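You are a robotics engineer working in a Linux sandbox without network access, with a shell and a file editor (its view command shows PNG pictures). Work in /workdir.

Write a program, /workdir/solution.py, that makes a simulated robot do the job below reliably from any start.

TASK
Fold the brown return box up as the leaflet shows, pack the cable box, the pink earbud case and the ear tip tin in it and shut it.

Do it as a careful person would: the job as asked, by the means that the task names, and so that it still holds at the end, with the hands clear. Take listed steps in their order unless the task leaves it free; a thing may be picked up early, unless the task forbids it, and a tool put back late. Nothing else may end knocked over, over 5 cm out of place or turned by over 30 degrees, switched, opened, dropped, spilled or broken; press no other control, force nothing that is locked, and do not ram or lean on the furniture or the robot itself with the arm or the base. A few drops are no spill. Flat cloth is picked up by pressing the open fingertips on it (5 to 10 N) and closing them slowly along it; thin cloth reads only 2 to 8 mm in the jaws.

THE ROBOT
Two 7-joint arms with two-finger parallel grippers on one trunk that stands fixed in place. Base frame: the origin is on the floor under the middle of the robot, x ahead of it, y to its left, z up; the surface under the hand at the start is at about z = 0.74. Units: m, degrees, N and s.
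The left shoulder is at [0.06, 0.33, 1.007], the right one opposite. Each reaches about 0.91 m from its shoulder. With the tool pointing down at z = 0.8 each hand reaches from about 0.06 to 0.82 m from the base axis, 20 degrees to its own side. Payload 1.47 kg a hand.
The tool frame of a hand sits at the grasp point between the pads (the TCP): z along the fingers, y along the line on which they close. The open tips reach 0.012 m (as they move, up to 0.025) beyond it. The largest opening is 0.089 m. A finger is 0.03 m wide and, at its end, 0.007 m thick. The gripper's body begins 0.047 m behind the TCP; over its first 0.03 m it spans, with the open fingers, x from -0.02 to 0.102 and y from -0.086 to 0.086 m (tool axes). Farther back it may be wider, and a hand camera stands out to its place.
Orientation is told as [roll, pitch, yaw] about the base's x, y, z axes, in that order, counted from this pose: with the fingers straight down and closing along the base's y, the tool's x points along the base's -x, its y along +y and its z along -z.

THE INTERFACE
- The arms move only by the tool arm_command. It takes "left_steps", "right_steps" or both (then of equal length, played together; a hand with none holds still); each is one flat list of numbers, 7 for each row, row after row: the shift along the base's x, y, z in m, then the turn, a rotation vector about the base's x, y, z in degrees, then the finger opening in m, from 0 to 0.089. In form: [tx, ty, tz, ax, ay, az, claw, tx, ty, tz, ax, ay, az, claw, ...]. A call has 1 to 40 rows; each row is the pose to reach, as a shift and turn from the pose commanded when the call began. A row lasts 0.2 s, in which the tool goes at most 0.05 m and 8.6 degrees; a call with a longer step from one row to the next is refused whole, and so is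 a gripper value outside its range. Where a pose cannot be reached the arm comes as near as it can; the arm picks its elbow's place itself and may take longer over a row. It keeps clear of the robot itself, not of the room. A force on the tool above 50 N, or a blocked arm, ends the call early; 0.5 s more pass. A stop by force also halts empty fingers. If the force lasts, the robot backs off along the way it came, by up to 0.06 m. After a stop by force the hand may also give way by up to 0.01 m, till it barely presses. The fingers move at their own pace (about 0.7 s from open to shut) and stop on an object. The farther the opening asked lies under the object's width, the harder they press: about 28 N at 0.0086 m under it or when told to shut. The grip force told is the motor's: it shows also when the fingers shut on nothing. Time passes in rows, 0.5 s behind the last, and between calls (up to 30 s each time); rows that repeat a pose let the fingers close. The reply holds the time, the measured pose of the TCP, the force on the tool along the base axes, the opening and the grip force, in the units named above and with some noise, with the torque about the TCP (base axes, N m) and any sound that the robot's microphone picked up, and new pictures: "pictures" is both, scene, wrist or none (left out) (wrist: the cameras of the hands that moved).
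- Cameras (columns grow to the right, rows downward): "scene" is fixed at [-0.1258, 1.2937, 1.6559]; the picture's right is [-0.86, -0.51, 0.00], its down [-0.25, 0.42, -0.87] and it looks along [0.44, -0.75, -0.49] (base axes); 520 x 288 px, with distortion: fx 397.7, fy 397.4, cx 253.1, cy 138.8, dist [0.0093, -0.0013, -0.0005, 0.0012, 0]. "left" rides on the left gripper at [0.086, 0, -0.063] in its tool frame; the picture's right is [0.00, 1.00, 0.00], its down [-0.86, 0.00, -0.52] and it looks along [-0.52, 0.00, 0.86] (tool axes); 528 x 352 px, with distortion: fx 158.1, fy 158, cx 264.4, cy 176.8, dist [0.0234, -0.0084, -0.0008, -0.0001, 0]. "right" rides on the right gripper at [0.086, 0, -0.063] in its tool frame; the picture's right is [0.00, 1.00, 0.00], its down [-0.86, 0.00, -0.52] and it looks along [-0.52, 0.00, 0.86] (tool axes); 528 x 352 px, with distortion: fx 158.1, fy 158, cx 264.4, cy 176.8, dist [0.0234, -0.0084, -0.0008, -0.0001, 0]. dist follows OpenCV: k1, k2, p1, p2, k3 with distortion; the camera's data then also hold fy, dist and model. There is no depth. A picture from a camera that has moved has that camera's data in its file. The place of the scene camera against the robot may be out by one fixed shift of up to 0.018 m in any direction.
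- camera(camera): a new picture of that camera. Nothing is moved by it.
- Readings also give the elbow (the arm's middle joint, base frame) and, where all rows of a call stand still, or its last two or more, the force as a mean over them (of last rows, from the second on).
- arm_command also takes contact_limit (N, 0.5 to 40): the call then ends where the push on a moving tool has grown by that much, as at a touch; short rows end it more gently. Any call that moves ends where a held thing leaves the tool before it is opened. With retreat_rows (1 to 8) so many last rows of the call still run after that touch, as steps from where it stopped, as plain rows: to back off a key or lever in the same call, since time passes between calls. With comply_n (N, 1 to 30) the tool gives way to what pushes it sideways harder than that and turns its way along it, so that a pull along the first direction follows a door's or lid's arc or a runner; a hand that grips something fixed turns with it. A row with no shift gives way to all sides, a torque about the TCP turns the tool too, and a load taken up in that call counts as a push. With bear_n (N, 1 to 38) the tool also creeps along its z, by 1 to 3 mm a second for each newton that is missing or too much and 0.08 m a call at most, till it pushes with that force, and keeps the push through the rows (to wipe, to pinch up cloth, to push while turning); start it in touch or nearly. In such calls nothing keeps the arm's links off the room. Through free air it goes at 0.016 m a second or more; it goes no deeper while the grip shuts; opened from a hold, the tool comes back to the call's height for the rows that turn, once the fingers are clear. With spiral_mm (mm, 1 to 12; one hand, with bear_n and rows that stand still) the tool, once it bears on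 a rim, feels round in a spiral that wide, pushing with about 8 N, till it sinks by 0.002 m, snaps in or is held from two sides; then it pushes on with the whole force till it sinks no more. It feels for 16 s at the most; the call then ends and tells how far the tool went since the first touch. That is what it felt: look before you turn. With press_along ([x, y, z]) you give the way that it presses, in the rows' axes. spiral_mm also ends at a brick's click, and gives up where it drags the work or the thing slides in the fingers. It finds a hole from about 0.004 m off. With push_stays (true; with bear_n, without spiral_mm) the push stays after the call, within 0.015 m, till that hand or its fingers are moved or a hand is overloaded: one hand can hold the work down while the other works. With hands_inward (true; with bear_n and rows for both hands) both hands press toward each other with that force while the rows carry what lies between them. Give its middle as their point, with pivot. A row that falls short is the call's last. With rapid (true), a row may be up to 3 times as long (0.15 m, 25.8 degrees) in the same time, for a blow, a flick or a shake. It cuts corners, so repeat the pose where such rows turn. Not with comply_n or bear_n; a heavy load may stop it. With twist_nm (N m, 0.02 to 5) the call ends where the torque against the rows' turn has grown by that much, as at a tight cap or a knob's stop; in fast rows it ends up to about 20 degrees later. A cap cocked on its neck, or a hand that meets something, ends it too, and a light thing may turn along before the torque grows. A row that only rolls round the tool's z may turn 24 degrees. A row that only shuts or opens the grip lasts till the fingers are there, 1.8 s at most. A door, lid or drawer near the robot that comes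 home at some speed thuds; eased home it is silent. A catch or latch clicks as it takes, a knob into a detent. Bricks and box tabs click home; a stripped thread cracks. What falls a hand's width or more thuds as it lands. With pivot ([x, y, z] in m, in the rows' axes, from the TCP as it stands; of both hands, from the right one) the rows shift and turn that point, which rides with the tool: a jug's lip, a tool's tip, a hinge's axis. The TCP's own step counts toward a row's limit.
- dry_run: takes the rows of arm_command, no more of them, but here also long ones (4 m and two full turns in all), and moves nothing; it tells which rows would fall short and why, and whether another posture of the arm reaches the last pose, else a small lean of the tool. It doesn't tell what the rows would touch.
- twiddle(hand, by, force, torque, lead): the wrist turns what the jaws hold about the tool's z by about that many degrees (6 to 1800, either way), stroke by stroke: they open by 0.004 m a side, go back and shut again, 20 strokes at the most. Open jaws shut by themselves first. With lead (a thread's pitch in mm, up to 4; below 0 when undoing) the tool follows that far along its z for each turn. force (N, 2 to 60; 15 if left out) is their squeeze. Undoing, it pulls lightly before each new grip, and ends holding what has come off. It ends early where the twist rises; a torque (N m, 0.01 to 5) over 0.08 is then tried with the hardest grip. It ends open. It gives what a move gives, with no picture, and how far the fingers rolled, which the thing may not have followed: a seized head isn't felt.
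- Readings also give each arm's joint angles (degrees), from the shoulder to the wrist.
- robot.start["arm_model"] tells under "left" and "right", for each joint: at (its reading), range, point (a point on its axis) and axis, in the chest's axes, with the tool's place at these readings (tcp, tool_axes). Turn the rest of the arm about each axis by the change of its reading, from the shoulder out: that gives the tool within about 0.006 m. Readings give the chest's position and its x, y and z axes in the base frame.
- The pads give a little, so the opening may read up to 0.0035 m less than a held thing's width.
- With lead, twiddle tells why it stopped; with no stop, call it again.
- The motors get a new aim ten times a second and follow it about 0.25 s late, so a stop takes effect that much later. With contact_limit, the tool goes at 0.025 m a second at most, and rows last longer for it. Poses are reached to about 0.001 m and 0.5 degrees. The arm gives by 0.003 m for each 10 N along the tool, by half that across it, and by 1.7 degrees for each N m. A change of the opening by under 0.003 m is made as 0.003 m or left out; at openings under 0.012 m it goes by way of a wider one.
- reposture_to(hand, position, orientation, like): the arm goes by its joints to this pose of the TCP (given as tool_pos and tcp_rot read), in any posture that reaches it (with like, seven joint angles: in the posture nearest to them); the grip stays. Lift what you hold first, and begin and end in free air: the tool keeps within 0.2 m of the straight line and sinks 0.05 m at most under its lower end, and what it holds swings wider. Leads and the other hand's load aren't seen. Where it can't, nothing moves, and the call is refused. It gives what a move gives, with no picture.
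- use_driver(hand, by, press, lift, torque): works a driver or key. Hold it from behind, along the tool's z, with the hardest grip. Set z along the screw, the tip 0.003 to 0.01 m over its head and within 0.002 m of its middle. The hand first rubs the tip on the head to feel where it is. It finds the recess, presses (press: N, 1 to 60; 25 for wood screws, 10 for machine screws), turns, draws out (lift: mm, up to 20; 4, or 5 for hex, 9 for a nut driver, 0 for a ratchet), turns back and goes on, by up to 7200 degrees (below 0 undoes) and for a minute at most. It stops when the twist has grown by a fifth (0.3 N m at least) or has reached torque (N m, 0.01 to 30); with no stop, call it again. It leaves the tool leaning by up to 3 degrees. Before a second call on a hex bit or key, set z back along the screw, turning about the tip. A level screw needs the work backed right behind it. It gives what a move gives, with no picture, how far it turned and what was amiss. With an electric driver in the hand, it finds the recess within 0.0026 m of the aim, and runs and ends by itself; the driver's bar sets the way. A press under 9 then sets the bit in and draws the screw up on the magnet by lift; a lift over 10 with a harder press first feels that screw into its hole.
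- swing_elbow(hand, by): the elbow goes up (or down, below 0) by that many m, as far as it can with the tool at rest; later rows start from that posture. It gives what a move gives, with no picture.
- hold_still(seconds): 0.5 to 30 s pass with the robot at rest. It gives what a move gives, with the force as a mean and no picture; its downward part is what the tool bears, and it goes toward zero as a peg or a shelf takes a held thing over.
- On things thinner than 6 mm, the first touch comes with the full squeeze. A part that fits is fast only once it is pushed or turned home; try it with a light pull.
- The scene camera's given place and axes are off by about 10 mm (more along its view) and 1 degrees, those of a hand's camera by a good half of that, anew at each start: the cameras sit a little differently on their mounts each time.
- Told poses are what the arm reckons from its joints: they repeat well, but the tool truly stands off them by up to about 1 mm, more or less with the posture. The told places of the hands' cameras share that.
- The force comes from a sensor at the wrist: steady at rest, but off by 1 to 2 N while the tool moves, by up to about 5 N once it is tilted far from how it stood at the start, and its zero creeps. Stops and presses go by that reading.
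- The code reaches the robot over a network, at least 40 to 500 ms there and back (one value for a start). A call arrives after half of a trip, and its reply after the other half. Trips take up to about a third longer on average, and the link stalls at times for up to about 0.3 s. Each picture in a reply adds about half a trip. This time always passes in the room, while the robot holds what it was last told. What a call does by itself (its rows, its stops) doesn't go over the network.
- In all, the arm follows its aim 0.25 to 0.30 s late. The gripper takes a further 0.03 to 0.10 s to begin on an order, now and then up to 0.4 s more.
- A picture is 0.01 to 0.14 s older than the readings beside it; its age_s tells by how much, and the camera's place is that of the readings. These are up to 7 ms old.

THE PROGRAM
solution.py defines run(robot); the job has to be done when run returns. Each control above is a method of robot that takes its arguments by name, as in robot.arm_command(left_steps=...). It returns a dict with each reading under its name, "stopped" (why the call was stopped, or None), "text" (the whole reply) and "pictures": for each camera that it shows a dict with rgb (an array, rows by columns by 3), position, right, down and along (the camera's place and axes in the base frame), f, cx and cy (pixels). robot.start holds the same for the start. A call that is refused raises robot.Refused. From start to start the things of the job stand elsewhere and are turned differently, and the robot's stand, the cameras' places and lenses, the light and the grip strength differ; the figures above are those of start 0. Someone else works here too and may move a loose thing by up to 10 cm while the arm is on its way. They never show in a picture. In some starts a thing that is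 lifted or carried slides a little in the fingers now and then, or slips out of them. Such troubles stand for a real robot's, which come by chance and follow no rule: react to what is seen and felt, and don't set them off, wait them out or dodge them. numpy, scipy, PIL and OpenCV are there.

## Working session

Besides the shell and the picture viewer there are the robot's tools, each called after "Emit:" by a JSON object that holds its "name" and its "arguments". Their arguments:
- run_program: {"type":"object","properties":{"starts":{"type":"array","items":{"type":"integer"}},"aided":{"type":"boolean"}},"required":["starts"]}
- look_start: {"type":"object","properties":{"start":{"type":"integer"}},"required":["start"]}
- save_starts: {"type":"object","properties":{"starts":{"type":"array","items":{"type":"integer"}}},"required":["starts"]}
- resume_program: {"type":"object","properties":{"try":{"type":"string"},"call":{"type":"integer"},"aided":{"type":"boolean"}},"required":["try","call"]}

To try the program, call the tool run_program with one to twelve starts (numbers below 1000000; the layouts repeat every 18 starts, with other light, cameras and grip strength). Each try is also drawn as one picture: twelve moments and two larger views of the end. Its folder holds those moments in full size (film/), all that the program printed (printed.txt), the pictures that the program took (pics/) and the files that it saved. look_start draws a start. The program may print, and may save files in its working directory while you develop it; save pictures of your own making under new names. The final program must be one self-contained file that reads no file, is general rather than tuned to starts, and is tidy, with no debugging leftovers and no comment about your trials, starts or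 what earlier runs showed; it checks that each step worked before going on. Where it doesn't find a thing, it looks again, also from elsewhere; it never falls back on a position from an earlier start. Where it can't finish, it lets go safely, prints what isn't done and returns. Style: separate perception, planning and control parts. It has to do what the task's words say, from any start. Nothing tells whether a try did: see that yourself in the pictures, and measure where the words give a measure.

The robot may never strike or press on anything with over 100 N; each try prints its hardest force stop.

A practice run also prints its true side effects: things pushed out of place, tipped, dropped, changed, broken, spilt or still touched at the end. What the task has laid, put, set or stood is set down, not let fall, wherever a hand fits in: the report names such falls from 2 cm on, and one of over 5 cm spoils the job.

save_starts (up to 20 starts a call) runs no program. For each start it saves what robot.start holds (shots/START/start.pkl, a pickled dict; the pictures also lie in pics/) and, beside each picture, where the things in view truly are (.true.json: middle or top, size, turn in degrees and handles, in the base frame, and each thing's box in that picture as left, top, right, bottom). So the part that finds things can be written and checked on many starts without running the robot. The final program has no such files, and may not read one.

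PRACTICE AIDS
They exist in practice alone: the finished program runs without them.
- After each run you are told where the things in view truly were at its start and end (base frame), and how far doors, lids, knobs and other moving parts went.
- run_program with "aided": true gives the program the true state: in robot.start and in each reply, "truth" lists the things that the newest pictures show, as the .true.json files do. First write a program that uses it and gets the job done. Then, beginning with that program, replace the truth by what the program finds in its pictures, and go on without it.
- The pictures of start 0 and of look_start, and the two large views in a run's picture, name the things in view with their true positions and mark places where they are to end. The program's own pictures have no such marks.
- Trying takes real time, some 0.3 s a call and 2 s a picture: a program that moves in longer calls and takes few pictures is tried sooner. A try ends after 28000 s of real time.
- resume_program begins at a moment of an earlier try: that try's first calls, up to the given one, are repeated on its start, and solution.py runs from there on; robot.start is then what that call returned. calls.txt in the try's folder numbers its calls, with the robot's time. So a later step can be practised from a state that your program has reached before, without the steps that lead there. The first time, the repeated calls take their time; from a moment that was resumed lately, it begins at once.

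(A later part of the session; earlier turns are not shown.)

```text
truly, parts that move: brown return box left side turns from 90 (shut) to 0 (open) degrees: 0 at the start, 0 to 0 on the way, 0 at the end; brown return box left front ear turns from 90 (shut) to 0 (open) degrees: -0 at the start, -0 to -0 on the way, -0 at the end; brown return box left back ear turns from 90 (shut) to 0 (open) degrees: 0 at the start, 0 to 0 on the way, 0 at the end; brown return box right back ear turns from 90 (shut) to 0 (open) degrees: 0 at the start, 0 to 0 on the way, 0 at the end; brown return box right side turns from 90 (shut) to 0 (open) degrees: 0 at the start, 0 to 0 on the way, 0 at the end; brown return box front wall turns from 90 (shut) to 0 (open) degrees: -0 at the start, -0 to -0 on the way, -0 at the end; brown return box left lid wing turns from 90 (shut) to 0 (open) degrees: 0 at the start, 0 to 0 on the way, 0 at the end; brown return box back wall turns from 90 (shut) to 0 (open) degrees: -0 at the start, -0 to -0 on the way, -0 at the end

start 39: the program ran to its end; ended at 1061 s after 408 calls; force stops 0; side effects: none; picture: runs/057_start39/film.png
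truly, at the start (base frame, m): brown return box middle [0.371, -0.061, 0.741], turned -98.0 degrees; cable box middle [0.463, -0.268, 0.749], turned 150.0 degrees; brown return box inside top [0.372, -0.061, 0.743], turned -98.0 degrees; pink earbud case middle [0.326, 0.202, 0.751], turned 140.0 degrees; ear tip tin middle [0.357, -0.26, 0.748], turned 70.0 degrees; brown return box left back ear middle [0.473, 0.042, 0.741], turned to 0.0 degrees (shut 90.0, open 0.0); brown return box left side middle [0.387, 0.054, 0.741], turned to 0.0 degrees (shut 90.0, open 0.0); brown return box left lid wing middle [0.555, 0.019, 0.741], turned to 0.0 degrees (shut 90.0, open 0.0); brown return box left front ear middle [0.301, 0.066, 0.741], turned to -0.0 degrees (shut 90.0, open 0.0); brown return box back wall middle [0.457, -0.074, 0.741], turned to -0.0 degrees (shut 90.0, open 0.0); brown return box lid middle [0.537, -0.085, 0.741], turned to -0.0 degrees (shut 90.0, open 0.0); green narrow plug middle [0.479, 0.308, 0.744], turned -90.0 degrees; brown return box right back ear middle [0.44, -0.189, 0.741], turned to 0.0 degrees (shut 90.0, open 0.0); brown return box front wall middle [0.285, -0.049, 0.741], turned to -0.0 degrees (shut 90.0, open 0.0); brown return box right lid wing middle [0.525, -0.19, 0.741], turned to 0.0 degrees (shut 90.0, open 0.0); brown return box right side middle [0.354, -0.177, 0.741], turned to 0.0 degrees (shut 90.0, open 0.0)
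truly, at the end (base frame, m): brown return box inside top [0.544, -0.02, 0.743], turned 167.0 degrees; green narrow plug middle [0.479, 0.308, 0.744], turned -90.0 degrees; green lead middle [0.37, 0.334, 0.742]; green wide plug middle [0.48, 0.36, 0.744], turned -90.0 degrees; blue narrow plug middle [0.479, 0.426, 0.744], turned -90.0 degrees; blue lead middle [0.37, 0.452, 0.742]; repaired phone middle [0.651, 0.302, 0.783], turned -90.0 degrees; blue wide plug middle [0.48, 0.478, 0.744], turned -90.0 degrees; repaired phone middle [0.651, 0.386, 0.783], turned -90.0 degrees; brown return box back wall middle [0.53, -0.08, 0.767], turned to 87.5 degrees (shut 90.0, open 0.0); brown return box wall top middle [0.557, 0.038, 0.792], turned to 82.9 degrees (shut 90.0, open 0.0); brown return box front wall middle [0.558, 0.042, 0.767], turned to 89.5 degrees (shut 90.0, open 0.0); brown return box inner wall middle [0.556, 0.035, 0.768], turned to 96.2 degrees (shut 90.0, open 0.0); brown return box lid flap middle [0.555, 0.03, 0.771], turned to 87.2 degrees (shut 90.0, open 0.0); brown return box right side middle [0.455, 0.002, 0.767], turned to 89.8 degrees (shut 90.0, open 0.0); brown return box right lid wing middle [0.46, -0.004, 0.773], turned to 95.3 degrees (shut 90.0, open 0.0)
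truly, parts that move: brown return box left back ear turns from 90 (shut) to 0 (open) degrees: 0 at the start, -71.8 to 160.9 on the way, 89.5 at the end; brown return box left side turns from 90 (shut) to 0 (open) degrees: 0 at the start, 0 to 158.8 on the way, 91.4 at the end; brown return box left lid wing turns from 90 (shut) to 0 (open) degrees: 0 at the start, -0.5 to 165.2 on the way, 96.6 at the end; brown return box left front ear turns from 90 (shut) to 0 (open) degrees: -0 at the start, -71.8 to 158.5 on the way, 89.6 at the end; brown return box back wall turns from 90 (shut) to 0 (open) degrees: -0 at the start, -0.6 to 90.6 on the way, 87.5 at the end; brown return box lid turns from 90 (shut) to 0 (open) degrees: -0 at the start, -0.3 to 92.4 on the way, 92.4 at the end; brown return box right back ear turns from 90 (shut) to 0 (open) degrees: 0 at the start, -75.2 to 160.2 on the way, 89.4 at the end; brown return box front wall turns from 90 (shut) to 0 (open) degrees: -0 at the start, -0.1 to 90.5 on the way, 89.5 at the end

start 40: the program ran to its end; ended at 1017 s after 396 calls; force stops 0; side effects: none; picture: runs/057_start40/film.png
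truly, at the start (base frame, m): brown return box middle [0.539, -0.29, 0.741], turned 173.0 degrees; cable box middle [0.299, -0.355, 0.749], turned -95.0 degrees; brown return box inside top [0.539, -0.292, 0.743], turned 173.0 degrees; pink earbud case middle [0.302, -0.034, 0.751], turned 0.0 degrees; ear tip tin middle [0.35, -0.214, 0.748], turned 44.0 degrees; brown return box right lid wing middle [0.414, -0.448, 0.741], turned to 0.0 degrees (shut 90.0, open 0.0); brown return box lid flap middle [0.51, -0.534, 0.741], turned to -0.0 degrees (shut 90.0, open 0.0); brown return box right back ear middle [0.413, -0.362, 0.741], turned to 0.0 degrees (shut 90.0, open 0.0); brown return box lid middle [0.519, -0.457, 0.741], turned to -0.0 degrees (shut 90.0, open 0.0); duster middle [0.432, -0.716, 0.761], its own corners [[0.391, -0.634, 0.751], [0.43, -0.686, 0.741], [0.533, -0.773, 0.754], [0.397, -0.642, 0.762]], 21% lying open; brown return box back wall middle [0.529, -0.376, 0.741], turned to -0.0 degrees (shut 90.0, open 0.0); brown return box right front ear middle [0.434, -0.19, 0.741], turned to -0.0 degrees (shut 90.0, open 0.0); brown return box right side middle [0.423, -0.276, 0.741], turned to -0.0 degrees (shut 90.0, open 0.0); brown return box inner wall middle [0.556, -0.148, 0.741], turned to 0.0 degrees (shut 90.0, open 0.0); brown return box left lid wing middle [0.623, -0.473, 0.741], turned to 0.0 degrees (shut 90.0, open 0.0); brown return box wall top middle [0.553, -0.176, 0.741], turned to 0.0 degrees (shut 90.0, open 0.0)
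truly, at the end (base frame, m): brown return box inside top [0.473, -0.04, 0.743], turned 178.0 degrees; green narrow plug middle [0.429, 0.258, 0.744], turned -90.0 degrees; green wide plug middle [0.43, 0.31, 0.744], turned -90.0 degrees; green lead middle [0.32, 0.284, 0.742]; blue narrow plug middle [0.429, 0.376, 0.744], turned -90.0 degrees; repaired phone middle [0.601, 0.252, 0.783], turned -90.0 degrees; repaired phone middle [0.601, 0.336, 0.783], turned -90.0 degrees; blue wide plug middle [0.43, 0.428, 0.744], turned -90.0 degrees; blue lead middle [0.32, 0.402, 0.742]; brown return box wall top middle [0.475, 0.02, 0.792], turned to 84.3 degrees (shut 90.0, open 0.0); repaired phone middle [0.601, 0.42, 0.783], turned -90.0 degrees; brown return box back wall middle [0.471, -0.101, 0.767], turned to 87.4 degrees (shut 90.0, open 0.0); brown return box front wall middle [0.475, 0.023, 0.767], turned to 89.5 degrees (shut 90.0, open 0.0); brown return box inner wall middle [0.475, 0.016, 0.768], turned to 94.8 degrees (shut 90.0, open 0.0); brown return box lid flap middle [0.474, 0.012, 0.772], turned to 87.8 degrees (shut 90.0, open 0.0); brown return box lid middle [0.473, -0.046, 0.792], turned to 91.8 degrees (shut 90.0, open 0.0)
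truly, parts that move: brown return box right lid wing turns from 90 (shut) to 0 (open) degrees: 0 at the start, 0 to 164 on the way, 95.6 at the end; brown return box lid flap turns from 90 (shut) to 0 (open) degrees: -0 at the start, -0 to 105.9 on the way, 87.8 at the end; brown return box right back ear turns from 90 (shut) to 0 (open) degrees: 0 at the start, -75.1 to 160.7 on the way, 89.5 at the end; brown return box lid turns from 90 (shut) to 0 (open) degrees: -0 at the start, -0.4 to 91.8 on the way, 91.8 at the end; brown return box back wall turns from 90 (shut) to 0 (open) degrees: -0 at the start, -1.4 to 90.5 on the way, 87.4 at the end; brown return box right front ear turns from 90 (shut) to 0 (open) degrees: -0 at the start, -75.1 to 159.9 on the way, 89.6 at the end; brown return box right side turns from 90 (shut) to 0 (open) degrees: -0 at the start, -0 to 159.8 on the way, 91.4 at the end; brown return box inner wall turns from 90 (shut) to 0 (open) degrees: 0 at the start, 0 to 109 on the way, 94.8 at the end

start 42: the program ran to its end; ended at 962 s after 438 calls; force stops 0; side effects: none; picture: runs/057_start42/film.png
truly, at the start (base frame, m): brown return box middle [0.467, -0.02, 0.741], turned -91.0 degrees; cable box middle [0.39, -0.194, 0.749], turned -149.0 degrees; brown return box inside top [0.468, -0.02, 0.743], turned -91.0 degrees; pink earbud case middle [0.346, 0.255, 0.751], turned -137.0 degrees; ear tip tin middle [0.297, -0.146, 0.748], turned 17.0 degrees; brown return box left side middle [0.468, 0.096, 0.741], turned to 0.0 degrees (shut 90.0, open 0.0); brown return box left front ear middle [0.381, 0.097, 0.741], turned to -0.0 degrees (shut 90.0, open 0.0); brown return box left back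 ear middle [0.555, 0.095, 0.741], turned to 0.0 degrees (shut 90.0, open 0.0); brown return box right side middle [0.465, -0.137, 0.741], turned to 0.0 degrees (shut 90.0, open 0.0); brown return box right front ear middle [0.378, -0.136, 0.741], turned to -0.0 degrees (shut 90.0, open 0.0); brown return box front wall middle [0.38, -0.019, 0.741], turned to -0.0 degrees (shut 90.0, open 0.0); brown return box wall top middle [0.352, -0.019, 0.741], turned to -0.0 degrees (shut 90.0, open 0.0); green narrow plug middle [0.479, 0.358, 0.744], turned -90.0 degrees; brown return box inner wall middle [0.324, -0.018, 0.741], turned to -0.0 degrees (shut 90.0, open 0.0); brown return box back wall middle [0.554, -0.021, 0.741], turned to -0.0 degrees (shut 90.0, open 0.0); brown return box left lid wing middle [0.639, 0.083, 0.741], turned to 0.0 degrees (shut 90.0, open 0.0)
truly, at the end (base frame, m): brown return box inside top [0.504, 0.019, 0.743], turned -180.0 degrees; green narrow plug middle [0.479, 0.358, 0.744], turned -90.0 degrees; green lead middle [0.369, 0.384, 0.742]; green wide plug middle [0.48, 0.41, 0.744], turned -90.0 degrees; blue narrow plug middle [0.479, 0.476, 0.744], turned -90.0 degrees; repaired phone middle [0.651, 0.352, 0.783], turned -90.0 degrees; blue lead middle [0.37, 0.502, 0.742]; brown return box wall top middle [0.503, 0.079, 0.792], turned to 84.4 degrees (shut 90.0, open 0.0); brown return box front wall middle [0.503, 0.083, 0.767], turned to 89.5 degrees (shut 90.0, open 0.0); brown return box back wall middle [0.504, -0.042, 0.767], turned to 87.5 degrees (shut 90.0, open 0.0); blue wide plug middle [0.48, 0.528, 0.744], turned -90.0 degrees; repaired phone middle [0.651, 0.436, 0.783], turned -90.0 degrees; brown return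 box inner wall middle [0.503, 0.076, 0.768], turned to 94.7 degrees (shut 90.0, open 0.0); brown return box lid middle [0.504, 0.014, 0.791], turned to 92.6 degrees (shut 90.0, open 0.0); brown return box right side middle [0.413, 0.02, 0.767], turned to 91.4 degrees (shut 90.0, open 0.0); repaired phone middle [0.651, 0.52, 0.783], turned -90.0 degrees
truly, parts that move: brown return box left side turns from 90 (shut) to 0 (open) degrees: 0 at the start, 0 to 159.2 on the way, 91.4 at the end; brown return box left front ear turns from 90 (shut) to 0 (open) degrees: -0 at the start, -73.1 to 158.8 on the way, 89.6 at the end; brown return box left back ear turns from 90 (shut) to 0 (open) degrees: 0 at the start, -73.1 to 161.1 on the way, 89.5 at the end; brown return box right side turns from 90 (shut) to 0 (open) degrees: 0 at the start, 0 to 158.8 on the way, 91.4 at the end; brown return box right front ear turns from 90 (shut) to 0 (open) degrees: -0 at the start, -71.8 to 161.5 on the way, 89.6 at the end; brown return box front wall turns from 90 (shut) to 0 (open) degrees: -0 at the start, -0.1 to 90.6 on the way, 89.5 at the end; brown return box wall top turns from 90 (shut) to 0 (open) degrees: -0 at the start, -0 to 98.8 on the way, 84.4 at the end; brown return box inner wall turns from 90 (shut) to 0 (open) degrees: -0 at the start, -0 to 109.1 on the way, 94.7 at the end

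start 43: the program ran to its end; ended at 993 s after 394 calls; force stops 0; side effects: none; picture: runs/057_start43/film.png
truly, at the start (base frame, m): brown return box middle [0.424, 0.017, 0.741], turned -72.0 degrees; cable box middle [0.414, -0.201, 0.749], turned -50.0 degrees; brown return box inside top [0.426, 0.017, 0.743], turned -72.0 degrees; pink earbud case middle [0.332, 0.221, 0.751], turned -81.0 degrees; ear tip tin middle [0.304, -0.174, 0.748], turned -15.0 degrees; brown return box right side middle [0.46, -0.094, 0.741], turned to 0.0 degrees (shut 90.0, open 0.0); brown return box left back ear middle [0.471, 0.154, 0.741], turned to 0.0 degrees (shut 90.0, open 0.0); brown return box left side middle [0.389, 0.128, 0.741], turned to 0.0 degrees (shut 90.0, open 0.0); brown return box right front ear middle [0.377, -0.121, 0.741], turned to -0.0 degrees (shut 90.0, open 0.0); brown return box right back ear middle [0.542, -0.068, 0.741], turned to 0.0 degrees (shut 90.0, open 0.0); brown return box left lid wing middle [0.555, 0.169, 0.741], turned to 0.0 degrees (shut 90.0, open 0.0); brown return box left front ear middle [0.306, 0.101, 0.741], turned to -0.0 degrees (shut 90.0, open 0.0); brown return box back wall middle [0.507, 0.043, 0.741], turned to -0.0 degrees (shut 90.0, open 0.0); duster middle [0.483, -0.566, 0.761], its own corners [[0.441, -0.484, 0.751], [0.48, -0.535, 0.741], [0.583, -0.622, 0.754], [0.447, -0.492, 0.762]], 21% lying open; brown return box right lid wing middle [0.62, -0.031, 0.741], turned to 0.0 degrees (shut 90.0, open 0.0); brown return box lid middle [0.585, 0.068, 0.741], turned to -0.0 degrees (shut 90.0, open 0.0)
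truly, at the end (base frame, m): brown return box inside top [0.503, 0.028, 0.743], turned 178.0 degrees; green narrow plug middle [0.479, 0.408, 0.744], turned -90.0 degrees; green lead middle [0.369, 0.434, 0.742]; green wide plug middle [0.48, 0.46, 0.744], turned -90.0 degrees; brown return box wall top middle [0.504, 0.088, 0.792], turned to 83.3 degrees (shut 90.0, open 0.0); repaired phone middle [0.651, 0.402, 0.783], turned -90.0 degrees; blue narrow plug middle [0.479, 0.526, 0.744], turned -90.0 degrees; brown return box front wall middle [0.505, 0.092, 0.767], turned to 89.5 degrees (shut 90.0, open 0.0); brown return box back wall middle [0.501, -0.033, 0.767], turned to 87.4 degrees (shut 90.0, open 0.0); brown return box inner wall middle [0.504, 0.085, 0.768], turned to 95.8 degrees (shut 90.0, open 0.0); blue lead middle [0.37, 0.552, 0.742]; repaired phone middle [0.651, 0.486, 0.783], turned -90.0 degrees; blue wide plug middle [0.48, 0.578, 0.744], turned -90.0 degrees; brown return box lid middle [0.503, 0.023, 0.792], turned to 92.1 degrees (shut 90.0, open 0.0); brown return box right side middle [0.412, 0.032, 0.767], turned to 91.3 degrees (shut 90.0, open 0.0); duster middle [0.483, -0.566, 0.761], its own corners [[0.441, -0.484, 0.751], [0.48, -0.535, 0.741], [0.583, -0.622, 0.754], [0.447, -0.492, 0.762]], 21% lying open
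truly, parts that move: brown return box right side turns from 90 (shut) to 0 (open) degrees: 0 at the start, 0 to 158.5 on the way, 91.3 at the end; brown return box left back ear turns from 90 (shut) to 0 (open) degrees: 0 at the start, -73.6 to 160.6 on the way, 89.5 at the end; brown return box left side turns from 90 (shut) to 0 (open) degrees: 0 at the start, 0 to 159.3 on the way, 91.4 at the end; brown return box right front ear turns from 90 (shut) to 0 (open) degrees: -0 at the start, -71.1 to 159.3 on the way, 89.6 at the end; brown return box right back ear turns from 90 (shut) to 0 (open) degrees: 0 at the start, -71 to 162.6 on the way, 89.5 at the end; brown return box left lid wing turns from 90 (shut) to 0 (open) degrees: 0 at the start, 0 to 161.4 on the way, 94.6 at the end; brown return box left front ear turns from 90 (shut) to 0 (open) degrees: -0 at the start, -73.7 to 160.2 on the way, 89.6 at the end; brown return box back wall turns from 90 (shut) to 0 (open) degrees: -0 at the start, -1 to 90.6 on the way, 87.4 at the end

start 46: the program ran to its end; ended at 1283 s after 579 calls; force stops 1, the hardest at 50 N; side effects: none; picture: runs/057_start46/film.png
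truly, at the start (base frame, m): brown return box middle [0.487, 0.007, 0.741], turned -72.0 degrees; cable box middle [0.381, -0.27, 0.749], turned 175.0 degrees; brown return box inside top [0.489, 0.007, 0.743], turned -72.0 degrees; pink earbud case middle [0.428, 0.248, 0.751], turned -151.0 degrees; ear tip tin middle [0.67, -0.169, 0.748], turned -50.0 degrees; brown return box right front ear middle [0.44, -0.131, 0.741], turned to -0.0 degrees (shut 90.0, open 0.0); brown return box left front ear middle [0.368, 0.091, 0.741], turned to -0.0 degrees (shut 90.0, open 0.0); brown return box right side middle [0.523, -0.104, 0.741], turned to 0.0 degrees (shut 90.0, open 0.0); brown return box left side middle [0.451, 0.118, 0.741], turned to 0.0 degrees (shut 90.0, open 0.0); brown return box inner wall middle [0.351, -0.037, 0.741], turned to -0.0 degrees (shut 90.0, open 0.0); brown return box wall top middle [0.378, -0.029, 0.741], turned to -0.0 degrees (shut 90.0, open 0.0); brown return box front wall middle [0.405, -0.02, 0.741], turned to -0.0 degrees (shut 90.0, open 0.0); brown return box left back ear middle [0.533, 0.144, 0.741], turned to 0.0 degrees (shut 90.0, open 0.0); brown return box right back ear middle [0.605, -0.077, 0.741], turned to 0.0 degrees (shut 90.0, open 0.0); brown return box back wall middle [0.57, 0.034, 0.741], turned to -0.0 degrees (shut 90.0, open 0.0); brown return box left lid wing middle [0.618, 0.16, 0.741], turned to 0.0 degrees (shut 90.0, open 0.0)
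truly, at the end (base frame, m): brown return box inside top [0.486, 0.052, 0.743], turned 174.0 degrees; green lead middle [0.419, 0.384, 0.742]; green narrow plug middle [0.529, 0.358, 0.744], turned -90.0 degrees; green wide plug middle [0.53, 0.41, 0.744], turned -90.0 degrees; blue lead middle [0.42, 0.502, 0.742]; blue narrow plug middle [0.529, 0.476, 0.744], turned -90.0 degrees; brown return box wall top middle [0.492, 0.112, 0.791], turned to 94.9 degrees (shut 90.0, open 0.0); blue wide plug middle [0.53, 0.528, 0.744], turned -90.0 degrees; brown return box back wall middle [0.479, -0.008, 0.767], turned to 87.4 degrees (shut 90.0, open 0.0); brown return box front wall middle [0.492, 0.115, 0.767], turned to 89.5 degrees (shut 90.0, open 0.0); brown return box inner wall middle [0.491, 0.108, 0.766], turned to 84.3 degrees (shut 90.0, open 0.0); repaired phone middle [0.701, 0.352, 0.783], turned -90.0 degrees; brown return box lid middle [0.485, 0.047, 0.792], turned to 92.5 degrees (shut 90.0, open 0.0); repaired phone middle [0.701, 0.436, 0.783], turned -90.0 degrees; brown return box right side middle [0.395, 0.063, 0.767], turned to 91.3 degrees (shut 90.0, open 0.0); brown return box left lid wing middle [0.572, 0.041, 0.773], turned to 90.6 degrees (shut 90.0, open 0.0)
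truly, parts that move: brown return box right front ear turns from 90 (shut) to 0 (open) degrees: -0 at the start, -71.2 to 159.3 on the way, 89.6 at the end; brown return box left front ear turns from 90 (shut) to 0 (open) degrees: -0 at the start, -72.1 to 158.6 on the way, 89.6 at the end; brown return box right side turns from 90 (shut) to 0 (open) degrees: 0 at the start, 0 to 158.6 on the way, 91.3 at the end; brown return box left side turns from 90 (shut) to 0 (open) degrees: 0 at the start, 0 to 158.9 on the way, 91.3 at the end; brown return box inner wall turns from 90 (shut) to 0 (open) degrees: -0 at the start, -0 to 108 on the way, 84.3 at the end; brown return box wall top turns from 90 (shut) to 0 (open) degrees: -0 at the start, -0 to 98.7 on the way, 94.9 at the end; brown return box front wall turns from 90 (shut) to 0 (open) degrees: -0 at the start, -0.1 to 90.5 on the way, 89.5 at the end; brown return box left back ear turns from 90 (shut) to 0 (open) degrees: 0 at the start, -72.1 to 160.2 on the way, 89.5 at the end

start 47: the program ran to its end; ended at 1081 s after 427 calls; force stops 0; side effects: rb cable was dropped, not set down; picture: runs/057_start47/film.png
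truly, at the start (base frame, m): brown return box middle [0.384, -0.099, 0.741], turned -98.0 degrees; cable box middle [0.27, -0.309, 0.749], turned -34.0 degrees; brown return box inside top [0.386, -0.099, 0.743], turned -98.0 degrees; pink earbud case middle [0.278, 0.164, 0.751], turned 30.0 degrees; ear tip tin middle [0.354, -0.307, 0.748], turned 15.0 degrees; brown return box left back ear middle [0.486, 0.004, 0.741], turned to 0.0 degrees (shut 90.0, open 0.0); brown return box left side middle [0.401, 0.017, 0.741], turned to 0.0 degrees (shut 90.0, open 0.0); brown return box back wall middle [0.47, -0.111, 0.741], turned to -0.0 degrees (shut 90.0, open 0.0); brown return box left lid wing middle [0.569, -0.019, 0.741], turned to 0.0 degrees (shut 90.0, open 0.0); duster middle [0.433, -0.716, 0.761], its own corners [[0.391, -0.634, 0.751], [0.43, -0.685, 0.741], [0.533, -0.773, 0.754], [0.397, -0.642, 0.762]], 21% lying open; brown return box lid middle [0.551, -0.123, 0.741], turned to -0.0 degrees (shut 90.0, open 0.0); brown return box left front ear middle [0.314, 0.029, 0.741], turned to -0.0 degrees (shut 90.0, open 0.0); brown return box front wall middle [0.298, -0.086, 0.741], turned to -0.0 degrees (shut 90.0, open 0.0); brown return box right back ear middle [0.453, -0.226, 0.741], turned to 0.0 degrees (shut 90.0, open 0.0); brown return box lid flap middle [0.627, -0.134, 0.741], turned to 0.0 degrees (shut 90.0, open 0.0); brown return box wall top middle [0.27, -0.082, 0.741], turned to -0.0 degrees (shut 90.0, open 0.0)
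truly, at the end (base frame, m): brown return box middle [0.477, -0.003, 0.741], turned 179.0 degrees; cable box middle [0.447, 0.015, 0.752], turned -81.0 degrees; brown return box inside top [0.477, -0.005, 0.743], turned 179.0 degrees; pink earbud case middle [0.278, 0.164, 0.751], turned 30.0 degrees; ear tip tin middle [0.354, -0.307, 0.748], turned 15.0 degrees; brown return box right side middle [0.386, -0.002, 0.767], turned to 91.4 degrees (shut 90.0, open 0.0); brown return box right back ear middle [0.414, -0.059, 0.766], turned to 92.7 degrees (shut 90.0, open 0.0); brown return box wall top middle [0.478, 0.055, 0.792], turned to 84.1 degrees (shut 90.0, open 0.0); brown return box inner wall middle [0.478, 0.052, 0.768], turned to 95.0 degrees (shut 90.0, open 0.0); brown return box right lid wing middle [0.391, -0.138, 0.824], turned to 95.3 degrees (shut 90.0, open 0.0); brown return box front wall middle [0.478, 0.059, 0.767], turned to 89.5 degrees (shut 90.0, open 0.0); brown return box back wall middle [0.477, -0.084, 0.757], turned to 38.9 degrees (shut 90.0, open 0.0); brown return box lid middle [0.476, -0.148, 0.808], turned to -0.4 degrees (shut 90.0, open 0.0); brown return box left back ear middle [0.54, -0.062, 0.766], turned to 90.9 degrees (shut 90.0, open 0.0); green wide plug middle [0.43, 0.31, 0.744], turned -90.0 degrees; brown return box left side middle [0.568, -0.004, 0.767], turned to 91.4 degrees (shut 90.0, open 0.0)
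truly, parts that move: brown return box left back ear turns from 90 (shut) to 0 (open) degrees: 0 at the start, -70.5 to 159.5 on the way, 90.9 at the end; brown return box left side turns from 90 (shut) to 0 (open) degrees: 0 at the start, 0 to 158.4 on the way, 91.4 at the end; brown return box back wall turns from 90 (shut) to 0 (open) degrees: -0 at the start, -1 to 90.2 on the way, 38.9 at the end; brown return box left lid wing turns from 90 (shut) to 0 (open) degrees: 0 at the start, 0 to 162.4 on the way, 95.6 at the end; brown return box lid turns from 90 (shut) to 0 (open) degrees: -0 at the start, -0.4 to 0.6 on the way, -0.4 at the end; brown return box left front ear turns from 90 (shut) to 0 (open) degrees: -0 at the start, -70.6 to 158.2 on the way, 89.6 at the end; brown return box front wall turns from 90 (shut) to 0 (open) degrees: -0 at the start, -0 to 90.5 on the way, 89.5 at the end; brown return box right back ear turns from 90 (shut) to 0 (open) degrees: 0 at the start, -73.3 to 162.5 on the way, 92.7 at the end

start 48: the program ran to its end; ended at 882 s after 379 calls; force stops 0; side effects: none; picture: runs/057_start48/film.png
truly, at the start (base frame, m): brown return box middle [0.469, -0.068, 0.741], turned -62.0 degrees; cable box middle [0.553, -0.308, 0.749], turned -105.0 degrees; brown return box inside top [0.471, -0.067, 0.743], turned -62.0 degrees; pink earbud case middle [0.41, 0.196, 0.751], turned 74.0 degrees; ear tip tin middle [0.385, -0.311, 0.748], turned -47.0 degrees; brown return box right front ear middle [0.446, -0.212, 0.741], turned to -0.0 degrees (shut 90.0, open 0.0); brown return box left back ear middle [0.491, 0.076, 0.741], turned to 0.0 degrees (shut 90.0, open 0.0); brown return box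 left side middle [0.415, 0.035, 0.741], turned to 0.0 degrees (shut 90.0, open 0.0); brown return box right side middle [0.524, -0.171, 0.741], turned to 0.0 degrees (shut 90.0, open 0.0); brown return box left lid wing middle [0.571, 0.105, 0.741], turned to 0.0 degrees (shut 90.0, open 0.0); brown return box left front ear middle [0.337, -0.006, 0.741], turned to -0.0 degrees (shut 90.0, open 0.0); brown return box back wall middle [0.546, -0.027, 0.741], turned to -0.0 degrees (shut 90.0, open 0.0); brown return box inner wall middle [0.343, -0.135, 0.741], turned to -0.0 degrees (shut 90.0, open 0.0); brown return box wall top middle [0.367, -0.122, 0.741], turned to -0.0 degrees (shut 90.0, open 0.0); brown return box front wall middle [0.392, -0.108, 0.741], turned to -0.0 degrees (shut 90.0, open 0.0); brown return box lid middle [0.618, 0.011, 0.741], turned to -0.0 degrees (shut 90.0, open 0.0)
truly, at the end (base frame, m): brown return box inside top [0.499, 0.024, 0.743], turned 180.0 degrees; green lead middle [0.419, 0.334, 0.742]; green narrow plug middle [0.529, 0.308, 0.744], turned -90.0 degrees; green wide plug middle [0.53, 0.36, 0.744], turned -90.0 degrees; blue lead middle [0.42, 0.452, 0.742]; blue narrow plug middle [0.529, 0.426, 0.744], turned -90.0 degrees; blue wide plug middle [0.53, 0.478, 0.744], turned -90.0 degrees; brown return box wall top middle [0.499, 0.084, 0.792], turned to 83.9 degrees (shut 90.0, open 0.0); brown return box back wall middle [0.499, -0.037, 0.767], turned to 87.4 degrees (shut 90.0, open 0.0); brown return box front wall middle [0.499, 0.087, 0.767], turned to 89.5 degrees (shut 90.0, open 0.0); brown return box inner wall middle [0.499, 0.08, 0.768], turned to 95.2 degrees (shut 90.0, open 0.0); repaired phone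 middle [0.701, 0.302, 0.783], turned -90.0 degrees; repaired phone middle [0.701, 0.386, 0.783], turned -90.0 degrees; brown return box lid middle [0.499, 0.018, 0.792], turned to 92.1 degrees (shut 90.0, open 0.0); brown return box right side middle [0.408, 0.026, 0.767], turned to 91.4 degrees (shut 90.0, open 0.0); brown return box left lid wing middle [0.585, 0.021, 0.774], turned to 93.8 degrees (shut 90.0, open 0.0)
truly, parts that move: brown return box right front ear turns from 90 (shut) to 0 (open) degrees: -0 at the start, -72.3 to 160.5 on the way, 89.6 at the end; brown return box left back ear turns from 90 (shut) to 0 (open) degrees: 0 at the start, -73.3 to 158.8 on the way, 89.5 at the end; brown return box left side turns from 90 (shut) to 0 (open) degrees: 0 at the start, 0 to 159.2 on the way, 91.3 at the end; brown return box right side turns from 90 (shut) to 0 (open) degrees: 0 at the start, 0 to 158.9 on the way, 91.4 at the end; brown return box left lid wing turns from 90 (shut) to 0 (open) degrees: 0 at the start, 0 to 162 on the way, 93.8 at the end; brown return box left front ear turns from 90 (shut) to 0 (open) degrees: -0 at the start, -73.3 to 158.4 on the way, 89.6 at the end; brown return box back wall turns from 90 (shut) to 0 (open) degrees: -0 at the start, -1.3 to 90.5 on the way, 87.4 at the end; brown return box inner wall turns from 90 (shut) to 0 (open) degrees: -0 at the start, -0 to 108.9 on the way, 95.2 at the end

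start 50: the program ran to its end; ended at 960 s after 409 calls; force stops 0; side effects: none; picture: runs/057_start50/film.png
truly, at the start (base frame, m): brown return box middle [0.361, -0.012, 0.741], turned -52.0 degrees; cable box middle [0.497, -0.204, 0.749], turned -103.0 degrees; brown return box inside top [0.362, -0.011, 0.743], turned -52.0 degrees; pink earbud case middle [0.339, 0.248, 0.751], turned -150.0 degrees; ear tip tin middle [0.262, -0.23, 0.748], turned 157.0 degrees; brown return box right front ear middle [0.363, -0.158, 0.741], turned to -0.0 degrees (shut 90.0, open 0.0); brown return box right side middle [0.432, -0.104, 0.741], turned to 0.0 degrees (shut 90.0, open 0.0); brown return box left back ear middle [0.358, 0.133, 0.741], turned to 0.0 degrees (shut 90.0, open 0.0); brown return box left lid wing middle [0.432, 0.176, 0.741], turned to 0.0 degrees (shut 90.0, open 0.0); brown return box left side middle [0.29, 0.08, 0.741], turned to -0.0 degrees (shut 90.0, open 0.0); brown return box back wall middle [0.43, 0.041, 0.741], turned to -0.0 degrees (shut 90.0, open 0.0); brown return box lid middle [0.494, 0.091, 0.741], turned to -0.0 degrees (shut 90.0, open 0.0); brown return box front wall middle [0.292, -0.065, 0.741], turned to -0.0 degrees (shut 90.0, open 0.0); brown return box wall top middle [0.27, -0.082, 0.741], turned to -0.0 degrees (shut 90.0, open 0.0); brown return box right back ear middle [0.5, -0.052, 0.741], turned to 0.0 degrees (shut 90.0, open 0.0); brown return box inner wall middle [0.248, -0.099, 0.741], turned to -0.0 degrees (shut 90.0, open 0.0)
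truly, at the end (base frame, m): brown return box inside top [0.474, 0.013, 0.743], turned -179.0 degrees; green narrow plug middle [0.429, 0.358, 0.744], turned -90.0 degrees; green wide plug middle [0.43, 0.41, 0.744], turned -90.0 degrees; repaired phone middle [0.601, 0.352, 0.783], turned -90.0 degrees; green lead middle [0.319, 0.384, 0.742]; blue narrow plug middle [0.429, 0.476, 0.744], turned -90.0 degrees; repaired phone middle [0.601, 0.436, 0.783], turned -90.0 degrees; brown return box wall top middle [0.473, 0.073, 0.792], turned to 83.9 degrees (shut 90.0, open 0.0); brown return box back wall middle [0.474, -0.048, 0.767], turned to 87.4 degrees (shut 90.0, open 0.0); brown return box front wall middle [0.473, 0.077, 0.767], turned to 89.5 degrees (shut 90.0, open 0.0); brown return box inner wall middle [0.473, 0.069, 0.768], turned to 95.3 degrees (shut 90.0, open 0.0); brown return box lid flap middle [0.473, 0.065, 0.772], turned to 87.6 degrees (shut 90.0, open 0.0); blue wide plug middle [0.43, 0.528, 0.744], turned -90.0 degrees; blue lead middle [0.32, 0.502, 0.742]; repaired phone middle [0.601, 0.52, 0.783], turned -90.0 degrees; brown return box lid middle [0.474, 0.008, 0.792], turned to 92.0 degrees (shut 90.0, open 0.0)
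truly, parts that move: brown return box right front ear turns from 90 (shut) to 0 (open) degrees: -0 at the start, -73 to 161.7 on the way, 89.6 at the end; brown return box right side turns from 90 (shut) to 0 (open) degrees: 0 at the start, 0 to 159.2 on the way, 91.3 at the end; brown return box left back ear turns from 90 (shut) to 0 (open) degrees: 0 at the start, -70.2 to 160 on the way, 89.5 at the end; brown return box left lid wing turns from 90 (shut) to 0 (open) degrees: 0 at the start, 0 to 163.7 on the way, 94.9 at the end; brown return box left side turns from 90 (shut) to 0 (open) degrees: -0 at the start, -0 to 158.3 on the way, 91.2 at the end; brown return box back wall turns from 90 (shut) to 0 (open) degrees: -0 at the start, -1.4 to 90.5 on the way, 87.4 at the end; brown return box lid turns from 90 (shut) to 0 (open) degrees: -0 at the start, -0.1 to 92 on the way, 92 at the end; brown return box front wall turns from 90 (shut) to 0 (open) degrees: -0 at the start, -0.1 to 90.6 on the way, 89.5 at the end

start 51: the program ran to its end; ended at 1162 s after 437 calls; force stops 0; side effects: none; picture: runs/057_start51/film.png
truly, at the start (base frame, m): brown return box middle [0.457, 0.022, 0.741], turned -82.0 degrees; cable box middle [0.579, -0.162, 0.749], turned 64.0 degrees; brown return box inside top [0.459, 0.022, 0.743], turned -82.0 degrees; pink earbud case middle [0.434, 0.263, 0.751], turned 13.0 degrees; ear tip tin middle [0.469, -0.174, 0.748], turned 39.0 degrees; brown return box right side middle [0.473, -0.094, 0.741], turned to -0.0 degrees (shut 90.0, open 0.0); brown return box right front ear middle [0.386, -0.105, 0.741], turned to -0.0 degrees (shut 90.0, open 0.0); brown return box right back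 ear middle [0.558, -0.082, 0.741], turned to 0.0 degrees (shut 90.0, open 0.0); brown return box left side middle [0.442, 0.137, 0.741], turned to 0.0 degrees (shut 90.0, open 0.0); brown return box left front ear middle [0.355, 0.126, 0.741], turned to -0.0 degrees (shut 90.0, open 0.0); brown return box left back ear middle [0.527, 0.149, 0.741], turned to 0.0 degrees (shut 90.0, open 0.0); brown return box front wall middle [0.371, 0.01, 0.741], turned to -0.0 degrees (shut 90.0, open 0.0); brown return box right lid wing middle [0.641, -0.06, 0.741], turned to 0.0 degrees (shut 90.0, open 0.0); brown return box wall top middle [0.343, 0.007, 0.741], turned to -0.0 degrees (shut 90.0, open 0.0); brown return box inner wall middle [0.316, 0.003, 0.741], turned to -0.0 degrees (shut 90.0, open 0.0); brown return box back wall middle [0.543, 0.033, 0.741], turned to -0.0 degrees (shut 90.0, open 0.0)
truly, at the end (base frame, m): brown return box middle [0.515, 0.028, 0.741], turned 179.0 degrees; brown return box inside top [0.515, 0.026, 0.743], turned 179.0 degrees; brown return box wall top middle [0.516, 0.087, 0.792], turned to 84.8 degrees (shut 90.0, open 0.0); brown return box lid flap middle [0.516, 0.078, 0.773], turned to 88.1 degrees (shut 90.0, open 0.0); brown return box front wall middle [0.516, 0.09, 0.767], turned to 89.4 degrees (shut 90.0, open 0.0); brown return box inner wall middle [0.516, 0.083, 0.768], turned to 94.4 degrees (shut 90.0, open 0.0); brown return box lid middle [0.515, 0.021, 0.793], turned to 91.4 degrees (shut 90.0, open 0.0); brown return box left lid wing middle [0.6, 0.023, 0.774], turned to 96.2 degrees (shut 90.0, open 0.0); brown return box left side middle [0.606, 0.027, 0.767], turned to 91.3 degrees (shut 90.0, open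 0.0); brown return box right lid wing middle [0.43, 0.025, 0.774], turned to 96.2 degrees (shut 90.0, open 0.0); brown return box right side middle [0.424, 0.029, 0.767], turned to 91.4 degrees (shut 90.0, open 0.0); brown return box back wall middle [0.514, -0.035, 0.767], turned to 87.4 degrees (shut 90.0, open 0.0); duster middle [0.583, -0.516, 0.761], its own corners [[0.541, -0.433, 0.751], [0.58, -0.485, 0.741], [0.683, -0.572, 0.754], [0.547, -0.442, 0.762]], 21% lying open; green narrow plug middle [0.579, 0.458, 0.744], turned -90.0 degrees; green lead middle [0.469, 0.484, 0.742]; leaflet middle [0.943, 0.07, 0.873], turned -93.0 degrees
truly, parts that move: brown return box right side turns from 90 (shut) to 0 (open) degrees: -0 at the start, -0 to 158.9 on the way, 91.4 at the end; brown return box right front ear turns from 90 (shut) to 0 (open) degrees: -0 at the start, -72.2 to 160.3 on the way, 89.6 at the end; brown return box right back ear turns from 90 (shut) to 0 (open) degrees: 0 at the start, -72.2 to 162.2 on the way, 89.9 at the end; brown return box left side turns from 90 (shut) to 0 (open) degrees: 0 at the start, 0 to 159.3 on the way, 91.3 at the end; brown return box left front ear turns from 90 (shut) to 0 (open) degrees: -0 at the start, -73.6 to 156.6 on the way, 89.6 at the end; brown return box left back ear turns from 90 (shut) to 0 (open) degrees: 0 at the start, -73.5 to 160.2 on the way, 89.7 at the end; brown return box front wall turns from 90 (shut) to 0 (open) degrees: -0 at the start, -0.1 to 90.6 on the way, 89.4 at the end; brown return box right lid wing turns from 90 (shut) to 0 (open) degrees: 0 at the start, 0 to 163.5 on the way, 96.2 at the end
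```

```bash
cd /workdir; for d in runs/057_*; do echo "== $d"; grep -a -E '^[a-zA-Z]|stray' $d/out.txt | cut -c1-130 | uniq -c | sed 's/^ *1 //'; done
```

```text
== runs/057_start36
faults 0 [('blank', 'crosswise', 0.5), ('pack', 'cable', (-35, 0))]
FAULT drop at (-138,-89,75)
lay the box crosswise: stopped: the held thing left the tool
FAULT drop at (4,55,88)
pack the cable box: stopped: the held thing left the tool
  stray 0.000
DONE t=937
== runs/057_start37
faults 1 [('shove', 'front ears', (50, -40, 10)), ('pack', 'cable', (0, 0))]
raise the right side: a finger met the cable box
FAULT shoved (562,-17,-80)
FAULT drop at (7,90,88)
pack the cable box: stopped: the held thing left the tool
      4 pack the cable box: the cable box is not where it was
pack the cable box: the left hand cannot reach there
FAILED pack the cable box
== runs/057_start38
faults 2 [('park', 'right side', 0.5), ('pack', 'earbud', (0, 0))]
FAULT drop at (-20,-264,61)
raise the right side: stopped: the held thing left the tool
      5 raise the right side: the cable box is not where it was
FAILED raise the right side
== runs/057_start39
faults 3 [('shove', 'crease the back', (40, -50, -12)), ('pack', 'tin', (0, 0))]
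FAULT shoved (543,-25,258)
FAULT drop at (5,-90,90)
pack the ear tip tin: stopped: the held thing left the tool
  stray 0.000
DONE t=1060
== runs/057_start40
faults 4 [('tray', 'crease the back', 0.6), ('pack', 'tin', (-50, 0))]
FAULT drop at (23,0,122)
crease the back wall: stopped: the held thing left the tool
  stray 0.000
DONE t=1016
== runs/057_start42
faults 6 [('shove', 'raise the front', (60, 20, 0)), ('pack', 'earbud', (32, 0))]
FAULT shoved (562,45,-89)
FAULT drop at (-234,-155,61)
pack the earbud case: stopped: the held thing left the tool
pack the ear tip tin: stopped in row 11 (right hand): the held thing left the tool; the commanded pose is now the measured one
  stray 0.000
DONE t=962
== runs/057_start43
faults 7 [('tray', 'raise the back', 0.5), ('pack', 'cable', (34, 45))]
FAULT drop at (-34,0,89)
raise the back wall: stopped: the held thing left the tool
FAULT drop at (410,-80,43)
pack the cable box: stopped: the held thing left the tool
  stray 0.000
DONE t=992
== runs/057_start46
faults 10 [('abort', 'inner wall', ['lock_inner_wall', 5]), ('pack', 'earbud', (-30, 40))]
FAULT abort
lock the inner wall: injected stop
FAULT drop at (-28,-23,90)
pack the earbud case: stopped: the held thing left the tool
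      3 pack the earbud case: a finger met the earbud case
  stray 0.263
shut the lid: the lid has not stayed shut
  stray 0.267
shut the lid: the lid has not stayed shut
shut the lid: stopped in row 5 (right hand): the force on the tool passed its limit at 50 N (the readings are from after the stop)
  stray 0.270
shut the lid: the lid has not stayed shut
  stray 0.000
DONE t=1283
== runs/057_start47
faults 11 [('abort', 'shut', ['go_both', 5]), ('pack', 'cable', (-12, 30))]
FAULT drop at (8,-78,88)
pack the cable box: stopped: the held thing left the tool
      5 pack the cable box: the cable box is not where it was
FAILED pack the cable box
== runs/057_start48
faults 12 [('abort', 'shut', ['go_both', 3]), ('park', 'right side', 0.35)]
FAULT drop at (83,92,61)
raise the right side: stopped: the held thing left the tool
FAULT abort
shut the lid: injected stop
  stray 0.002
DONE t=882
== runs/057_start50
faults 14 [('abort', 'shut', ['go_both', 8]), ('abort', 'left wing', ['fold_panel', 9])]
FAULT abort
fold the left wing: injected stop
FAULT abort
shut the lid: injected stop
  stray 0.000
DONE t=960
== runs/057_start51
faults 15 [('abort', 'front wall', ['raise_front_wall', 22]), ('abort', 'shut', ['go_both', 10]), ('pack', 'tin', (25, 0))]
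FAULT drop at (352,-14,45)
pack the ear tip tin: stopped: the held thing left the tool
FAULT abort
shut the lid: injected stop
      5 shut the lid: the box does not look as it should
FAILED shut the lid
```

```bash
cd /workdir && head -30 runs/057_start38/out.txt | cut -c1-150; head -14 runs/057_start37/out.txt | cut -c1-150; cat dev/tv.py dev/rate.py; ls runs/057_start38/view_* | head -30 | sed 's/.*view_//' | tr '\n' ' '
```

```text
faults 2 [('park', 'right side', 0.5), ('pack', 'earbud', (0, 0))]
[0] find the box and the things call 0 t=0 cpu=0 None (40,-12,-2) (79,-67,-31)
  #10 survey earbud case (273,257,115) err(-3,1,-1)
  #10 survey ear tip tin (251,-193,81) err(-5,-1,0)
  #10 survey cable box (367,-223,136) err(-2,-2,1)
[1] raise the right side call 10 t=17 cpu=4 (425,-31,352) (16,5,1) (14,3,0)
  #13 sight_closely cable box (370,-223,135) err(1,-2,0)
  #16 pick:510 R w39.1  
  #18 drop:740 R w39.1  
FAULT drop at (-20,-264,61)
raise the right side: stopped: the held thing left the tool
  #27 see L q0.94 mv0.4 err(-2,0,0)  | 
  #27 see R q0.96 mv1.2 err(-2,0,0)  | 
  #30 see L q0.95 mv0.6 err(-3,1,0)  | 
  #30 see R q0.96 mv0.7 err(-3,0,0)  | 
  #33 see L q0.98 mv0.8 err(-3,0,0)  | 
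  #33 see R q0.99 mv0.8 err(-2,0,0)  | 
  #36 see L q0.98 mv0.9 err(-3,0,0)  | 
  #36 see R q0.99 mv0.9 err(-3,0,0)  | 
  #39 see L q0.97 mv0.7 err(-3,0,0)  | 
  #39 see R q1.00 mv0.9 err(-2,0,0)  | 
  #44 sight_closely cable box None 
  #46 sight_closely cable box None 
  #49 sight_closely cable box None 
raise the right side: the cable box is not where it was
  #57 see L q0.96 mv1.4 err(-3,1,0)  | 
  #57 see R q0.97 mv1.0 err(-2,0,0)  | 
  #60 see L q0.95 mv1.6 err(-3,0,0)  | 
  #60 see R q0.97 mv0.7 err(-3,0,0)  | 
  #63 see L q0.98 mv0.4 err(-3,0,0)  | 
faults 1 [('shove', 'front ears', (50, -40, 10)), ('pack', 'cable', (0, 0))]
[0] find the box and the things call 0 t=0 cpu=0 None (95,-70,-25) (78,-61,-10)
  #10 survey earbud case (428,236,-6) err(-1,2,-1)
  #10 survey ear tip tin (561,-184,22) err(0,-1,0)
  #10 survey cable box (685,-182,54) err(2,-1,1)
[1] raise the right side call 10 t=18 cpu=5 (569,39,1) (15,6,0) (14,3,0)
  #13 sight_closely ear tip tin (559,-184,142) err(-2,-1,0)
  #16 pick:510 R w38.1  
  #18 put:518 R w38.1  
  #20 set_down -0.2
  #26 sight_closely cable box (685,-182,54) err(2,-1,1)
  #28 pick:508 R e(1,0,9)  touch
raise the right side: a finger met the cable box
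  #36 see L q1.00 mv0.4 err(-2,1,0)  | 
"tv.py 'run glob' call... : replay locate_box on saved views with given doubts (python expr in D env var)"
import sys,pickle,glob,os
exec(''.join(open(f'/workdir/src/{n}.py').read() for n in ('a_geometry','b_perception','c_planning','d_control','e_job')))
SH={'left side':'LS','right side':'RS','left front ear':'LF','right front ear':'RF','left back ear':'LB','right back ear':'RB','front wall':'FW','wall top':'WT','inner wall':'IW','back wall':'BW','lid':'LID','left wing':'LW','right wing':'RW','flap':'FL','tipped':'TIP'}
TN={'left wing':'left lid wing','right wing':'right lid wing','flap':'lid flap'}
def load(f):
    d=pickle.load(open(f,'rb')); return d,View(d['pic'],d['hand'],d['balls'],d['mounts']),Box(*d['box'])
def draw(v,b,sc=1.5):
    im=np.clip(v.image*70,0,255).astype(np.uint8)[...,::-1].copy(); im[~v.clear]//=2; im=cv2.resize(im,None,fx=sc,fy=sc,interpolation=cv2.INTER_CUBIC)
    for f in b.faces().values(): cv2.polylines(im,[np.clip((v.project(f[1])+.5)*sc-.5,-3000,3000).round().astype(np.int32)],True,(255,255,0),1)
    return im
if __name__=='__main__':
    ims=[]
    for f in sorted(sum((glob.glob('/workdir/runs/'+a) for a in sys.argv[2:]),[])):
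        d,v,b=load(f); D=eval(sys.argv[1]); r,q=locate_box(v,b,D); L=sorted({n for c in D for n in c[0]}); T=d['truth']
        print(f[14:],f'q{q:.2f} mv{b.offset(r):.1f}',' '.join(f"{SH[n]}={r.fold(n):.0f}/{T.get('brown return box '+TN.get(n,n),{}).get('now',float('nan')):.0f}" for n in L)); ims.append(draw(v,r))
    ims=ims[:4]; ims+=[ims[0]*0]*(len(ims)%2); cv2.imwrite('/workdir/v/f.png',np.vstack([np.hstack(ims[i:i+2]) for i in range(0,len(ims),2)]))
"detection rate of the things over the saved views: rate.py [glob]"
import sys; A=sys.argv[1:]; exec(open('/workdir/dev/tv.py').read().split("if __name__")[0])
from multiprocessing import Pool
TT={'earbud case':'pink earbud case','ear tip tin':'ear tip tin','cable box':'cable box'}
def one(f):
    d=pickle.load(open(f,'rb'))
    if d['box'] is None or not d['truth'] or d['truth'].get('brown return box lid',{}).get('now',0)>20: return []
    v=View(d['pic'],d['hand'],d['balls'],d['mounts']); b=Box(*d['box']); out=[]
    for t in THINGS:
        T=d['truth'].get(TT[t.name])
        if not T: continue
        c=np.array(T['centre'])*1000-DESK; tr=t.at(c[0],c[1],T['yaw']); px=v.project(tr.hull()+(c[2]-t.height/2)*Z)
        if px.min()<3 or px[:,0].max()>524 or px[:,1].max()>348: continue
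        m=fill(v.shape,[px]); u,w,_=b.local(tr.foot); inside=abs(u)<60 and abs(w)<90
        if v.clear[m].mean()<.97 or (not inside and (v.silhouette(b)&m).any()): continue
        dist=np.linalg.norm(tr.foot-v.placement()[0])
        if dist>450: continue
        r=find_thing([v],t,lambda p:np.linalg.norm(p-tr.foot)<60)
        x,y=px.mean(0).astype(int); im=np.clip(v.image*70,0,255).astype(np.uint8)[...,::-1]; im=cv2.copyMakeBorder(im,40,40,40,40,0)[y:y+80,x:x+80]
        out.append((t.name,f,dist,inside,None if r is None else np.linalg.norm(r.foot-tr.foot),im,d['step']))
    return out
if __name__=='__main__':
    fs=sorted(sum((glob.glob('/workdir/runs/'+a+'/view_*.pkl') for a in (A or ['*'])),[]))
    with Pool(4) as p: R=sum(p.map(one,fs,8),[])
    ims=[]
    for t in THINGS:
        for inside in (0,1):
            for lo,hi in ((0,260),(260,450)):
                r=[x for x in R if x[0]==t.name and x[3]==inside and lo<x[2]<=hi]; e=[x[4] for x in r if x[4] is not None]
                if r: print(t.name,'in' if inside else 'out',hi,len(e),'/',len(r),'err p50,p90,max',np.percentile(e,[50,90,100]).round(1) if e else '')
                for x in [x for x in r if x[4] is None or x[4]>12][:12]:
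                    im=cv2.resize(x[5],None,fx=1.3,fy=1.3); cv2.putText(im,x[1][14:17]+x[1].split('start')[1].replace('/view','')[:-8].join(' _'),(0,9),0,.33,(0,255,0) if x[4] is None else (0,0,255),1); ims.append(im)
    while len(ims)%12: ims.append(ims[0]*0)
    cv2.imwrite('/workdir/v/f.png',np.vstack([np.hstack(ims[k:k+12]) for k in range(0,len(ims),12)]))
000_left.pkl 000_right.pkl 006_left.pkl 007_right.pkl 009_left.pkl 010_right.pkl 013_right.pkl 026_left.pkl 027_right.pkl 029_left.pkl 030_right.pkl 032_left.pkl 033_right.pkl 035_left.pkl 036_right.pkl 038_left.pkl 039_right.pkl 044_right.pkl 046_right.pkl 049_right.pkl 056_left.pkl 057_right.pkl 059_left.pkl 060_right.pkl 062_left.pkl 063_right.pkl 065_left.pkl 066_right.pkl 068_left.pkl 069_right.pkl 
```

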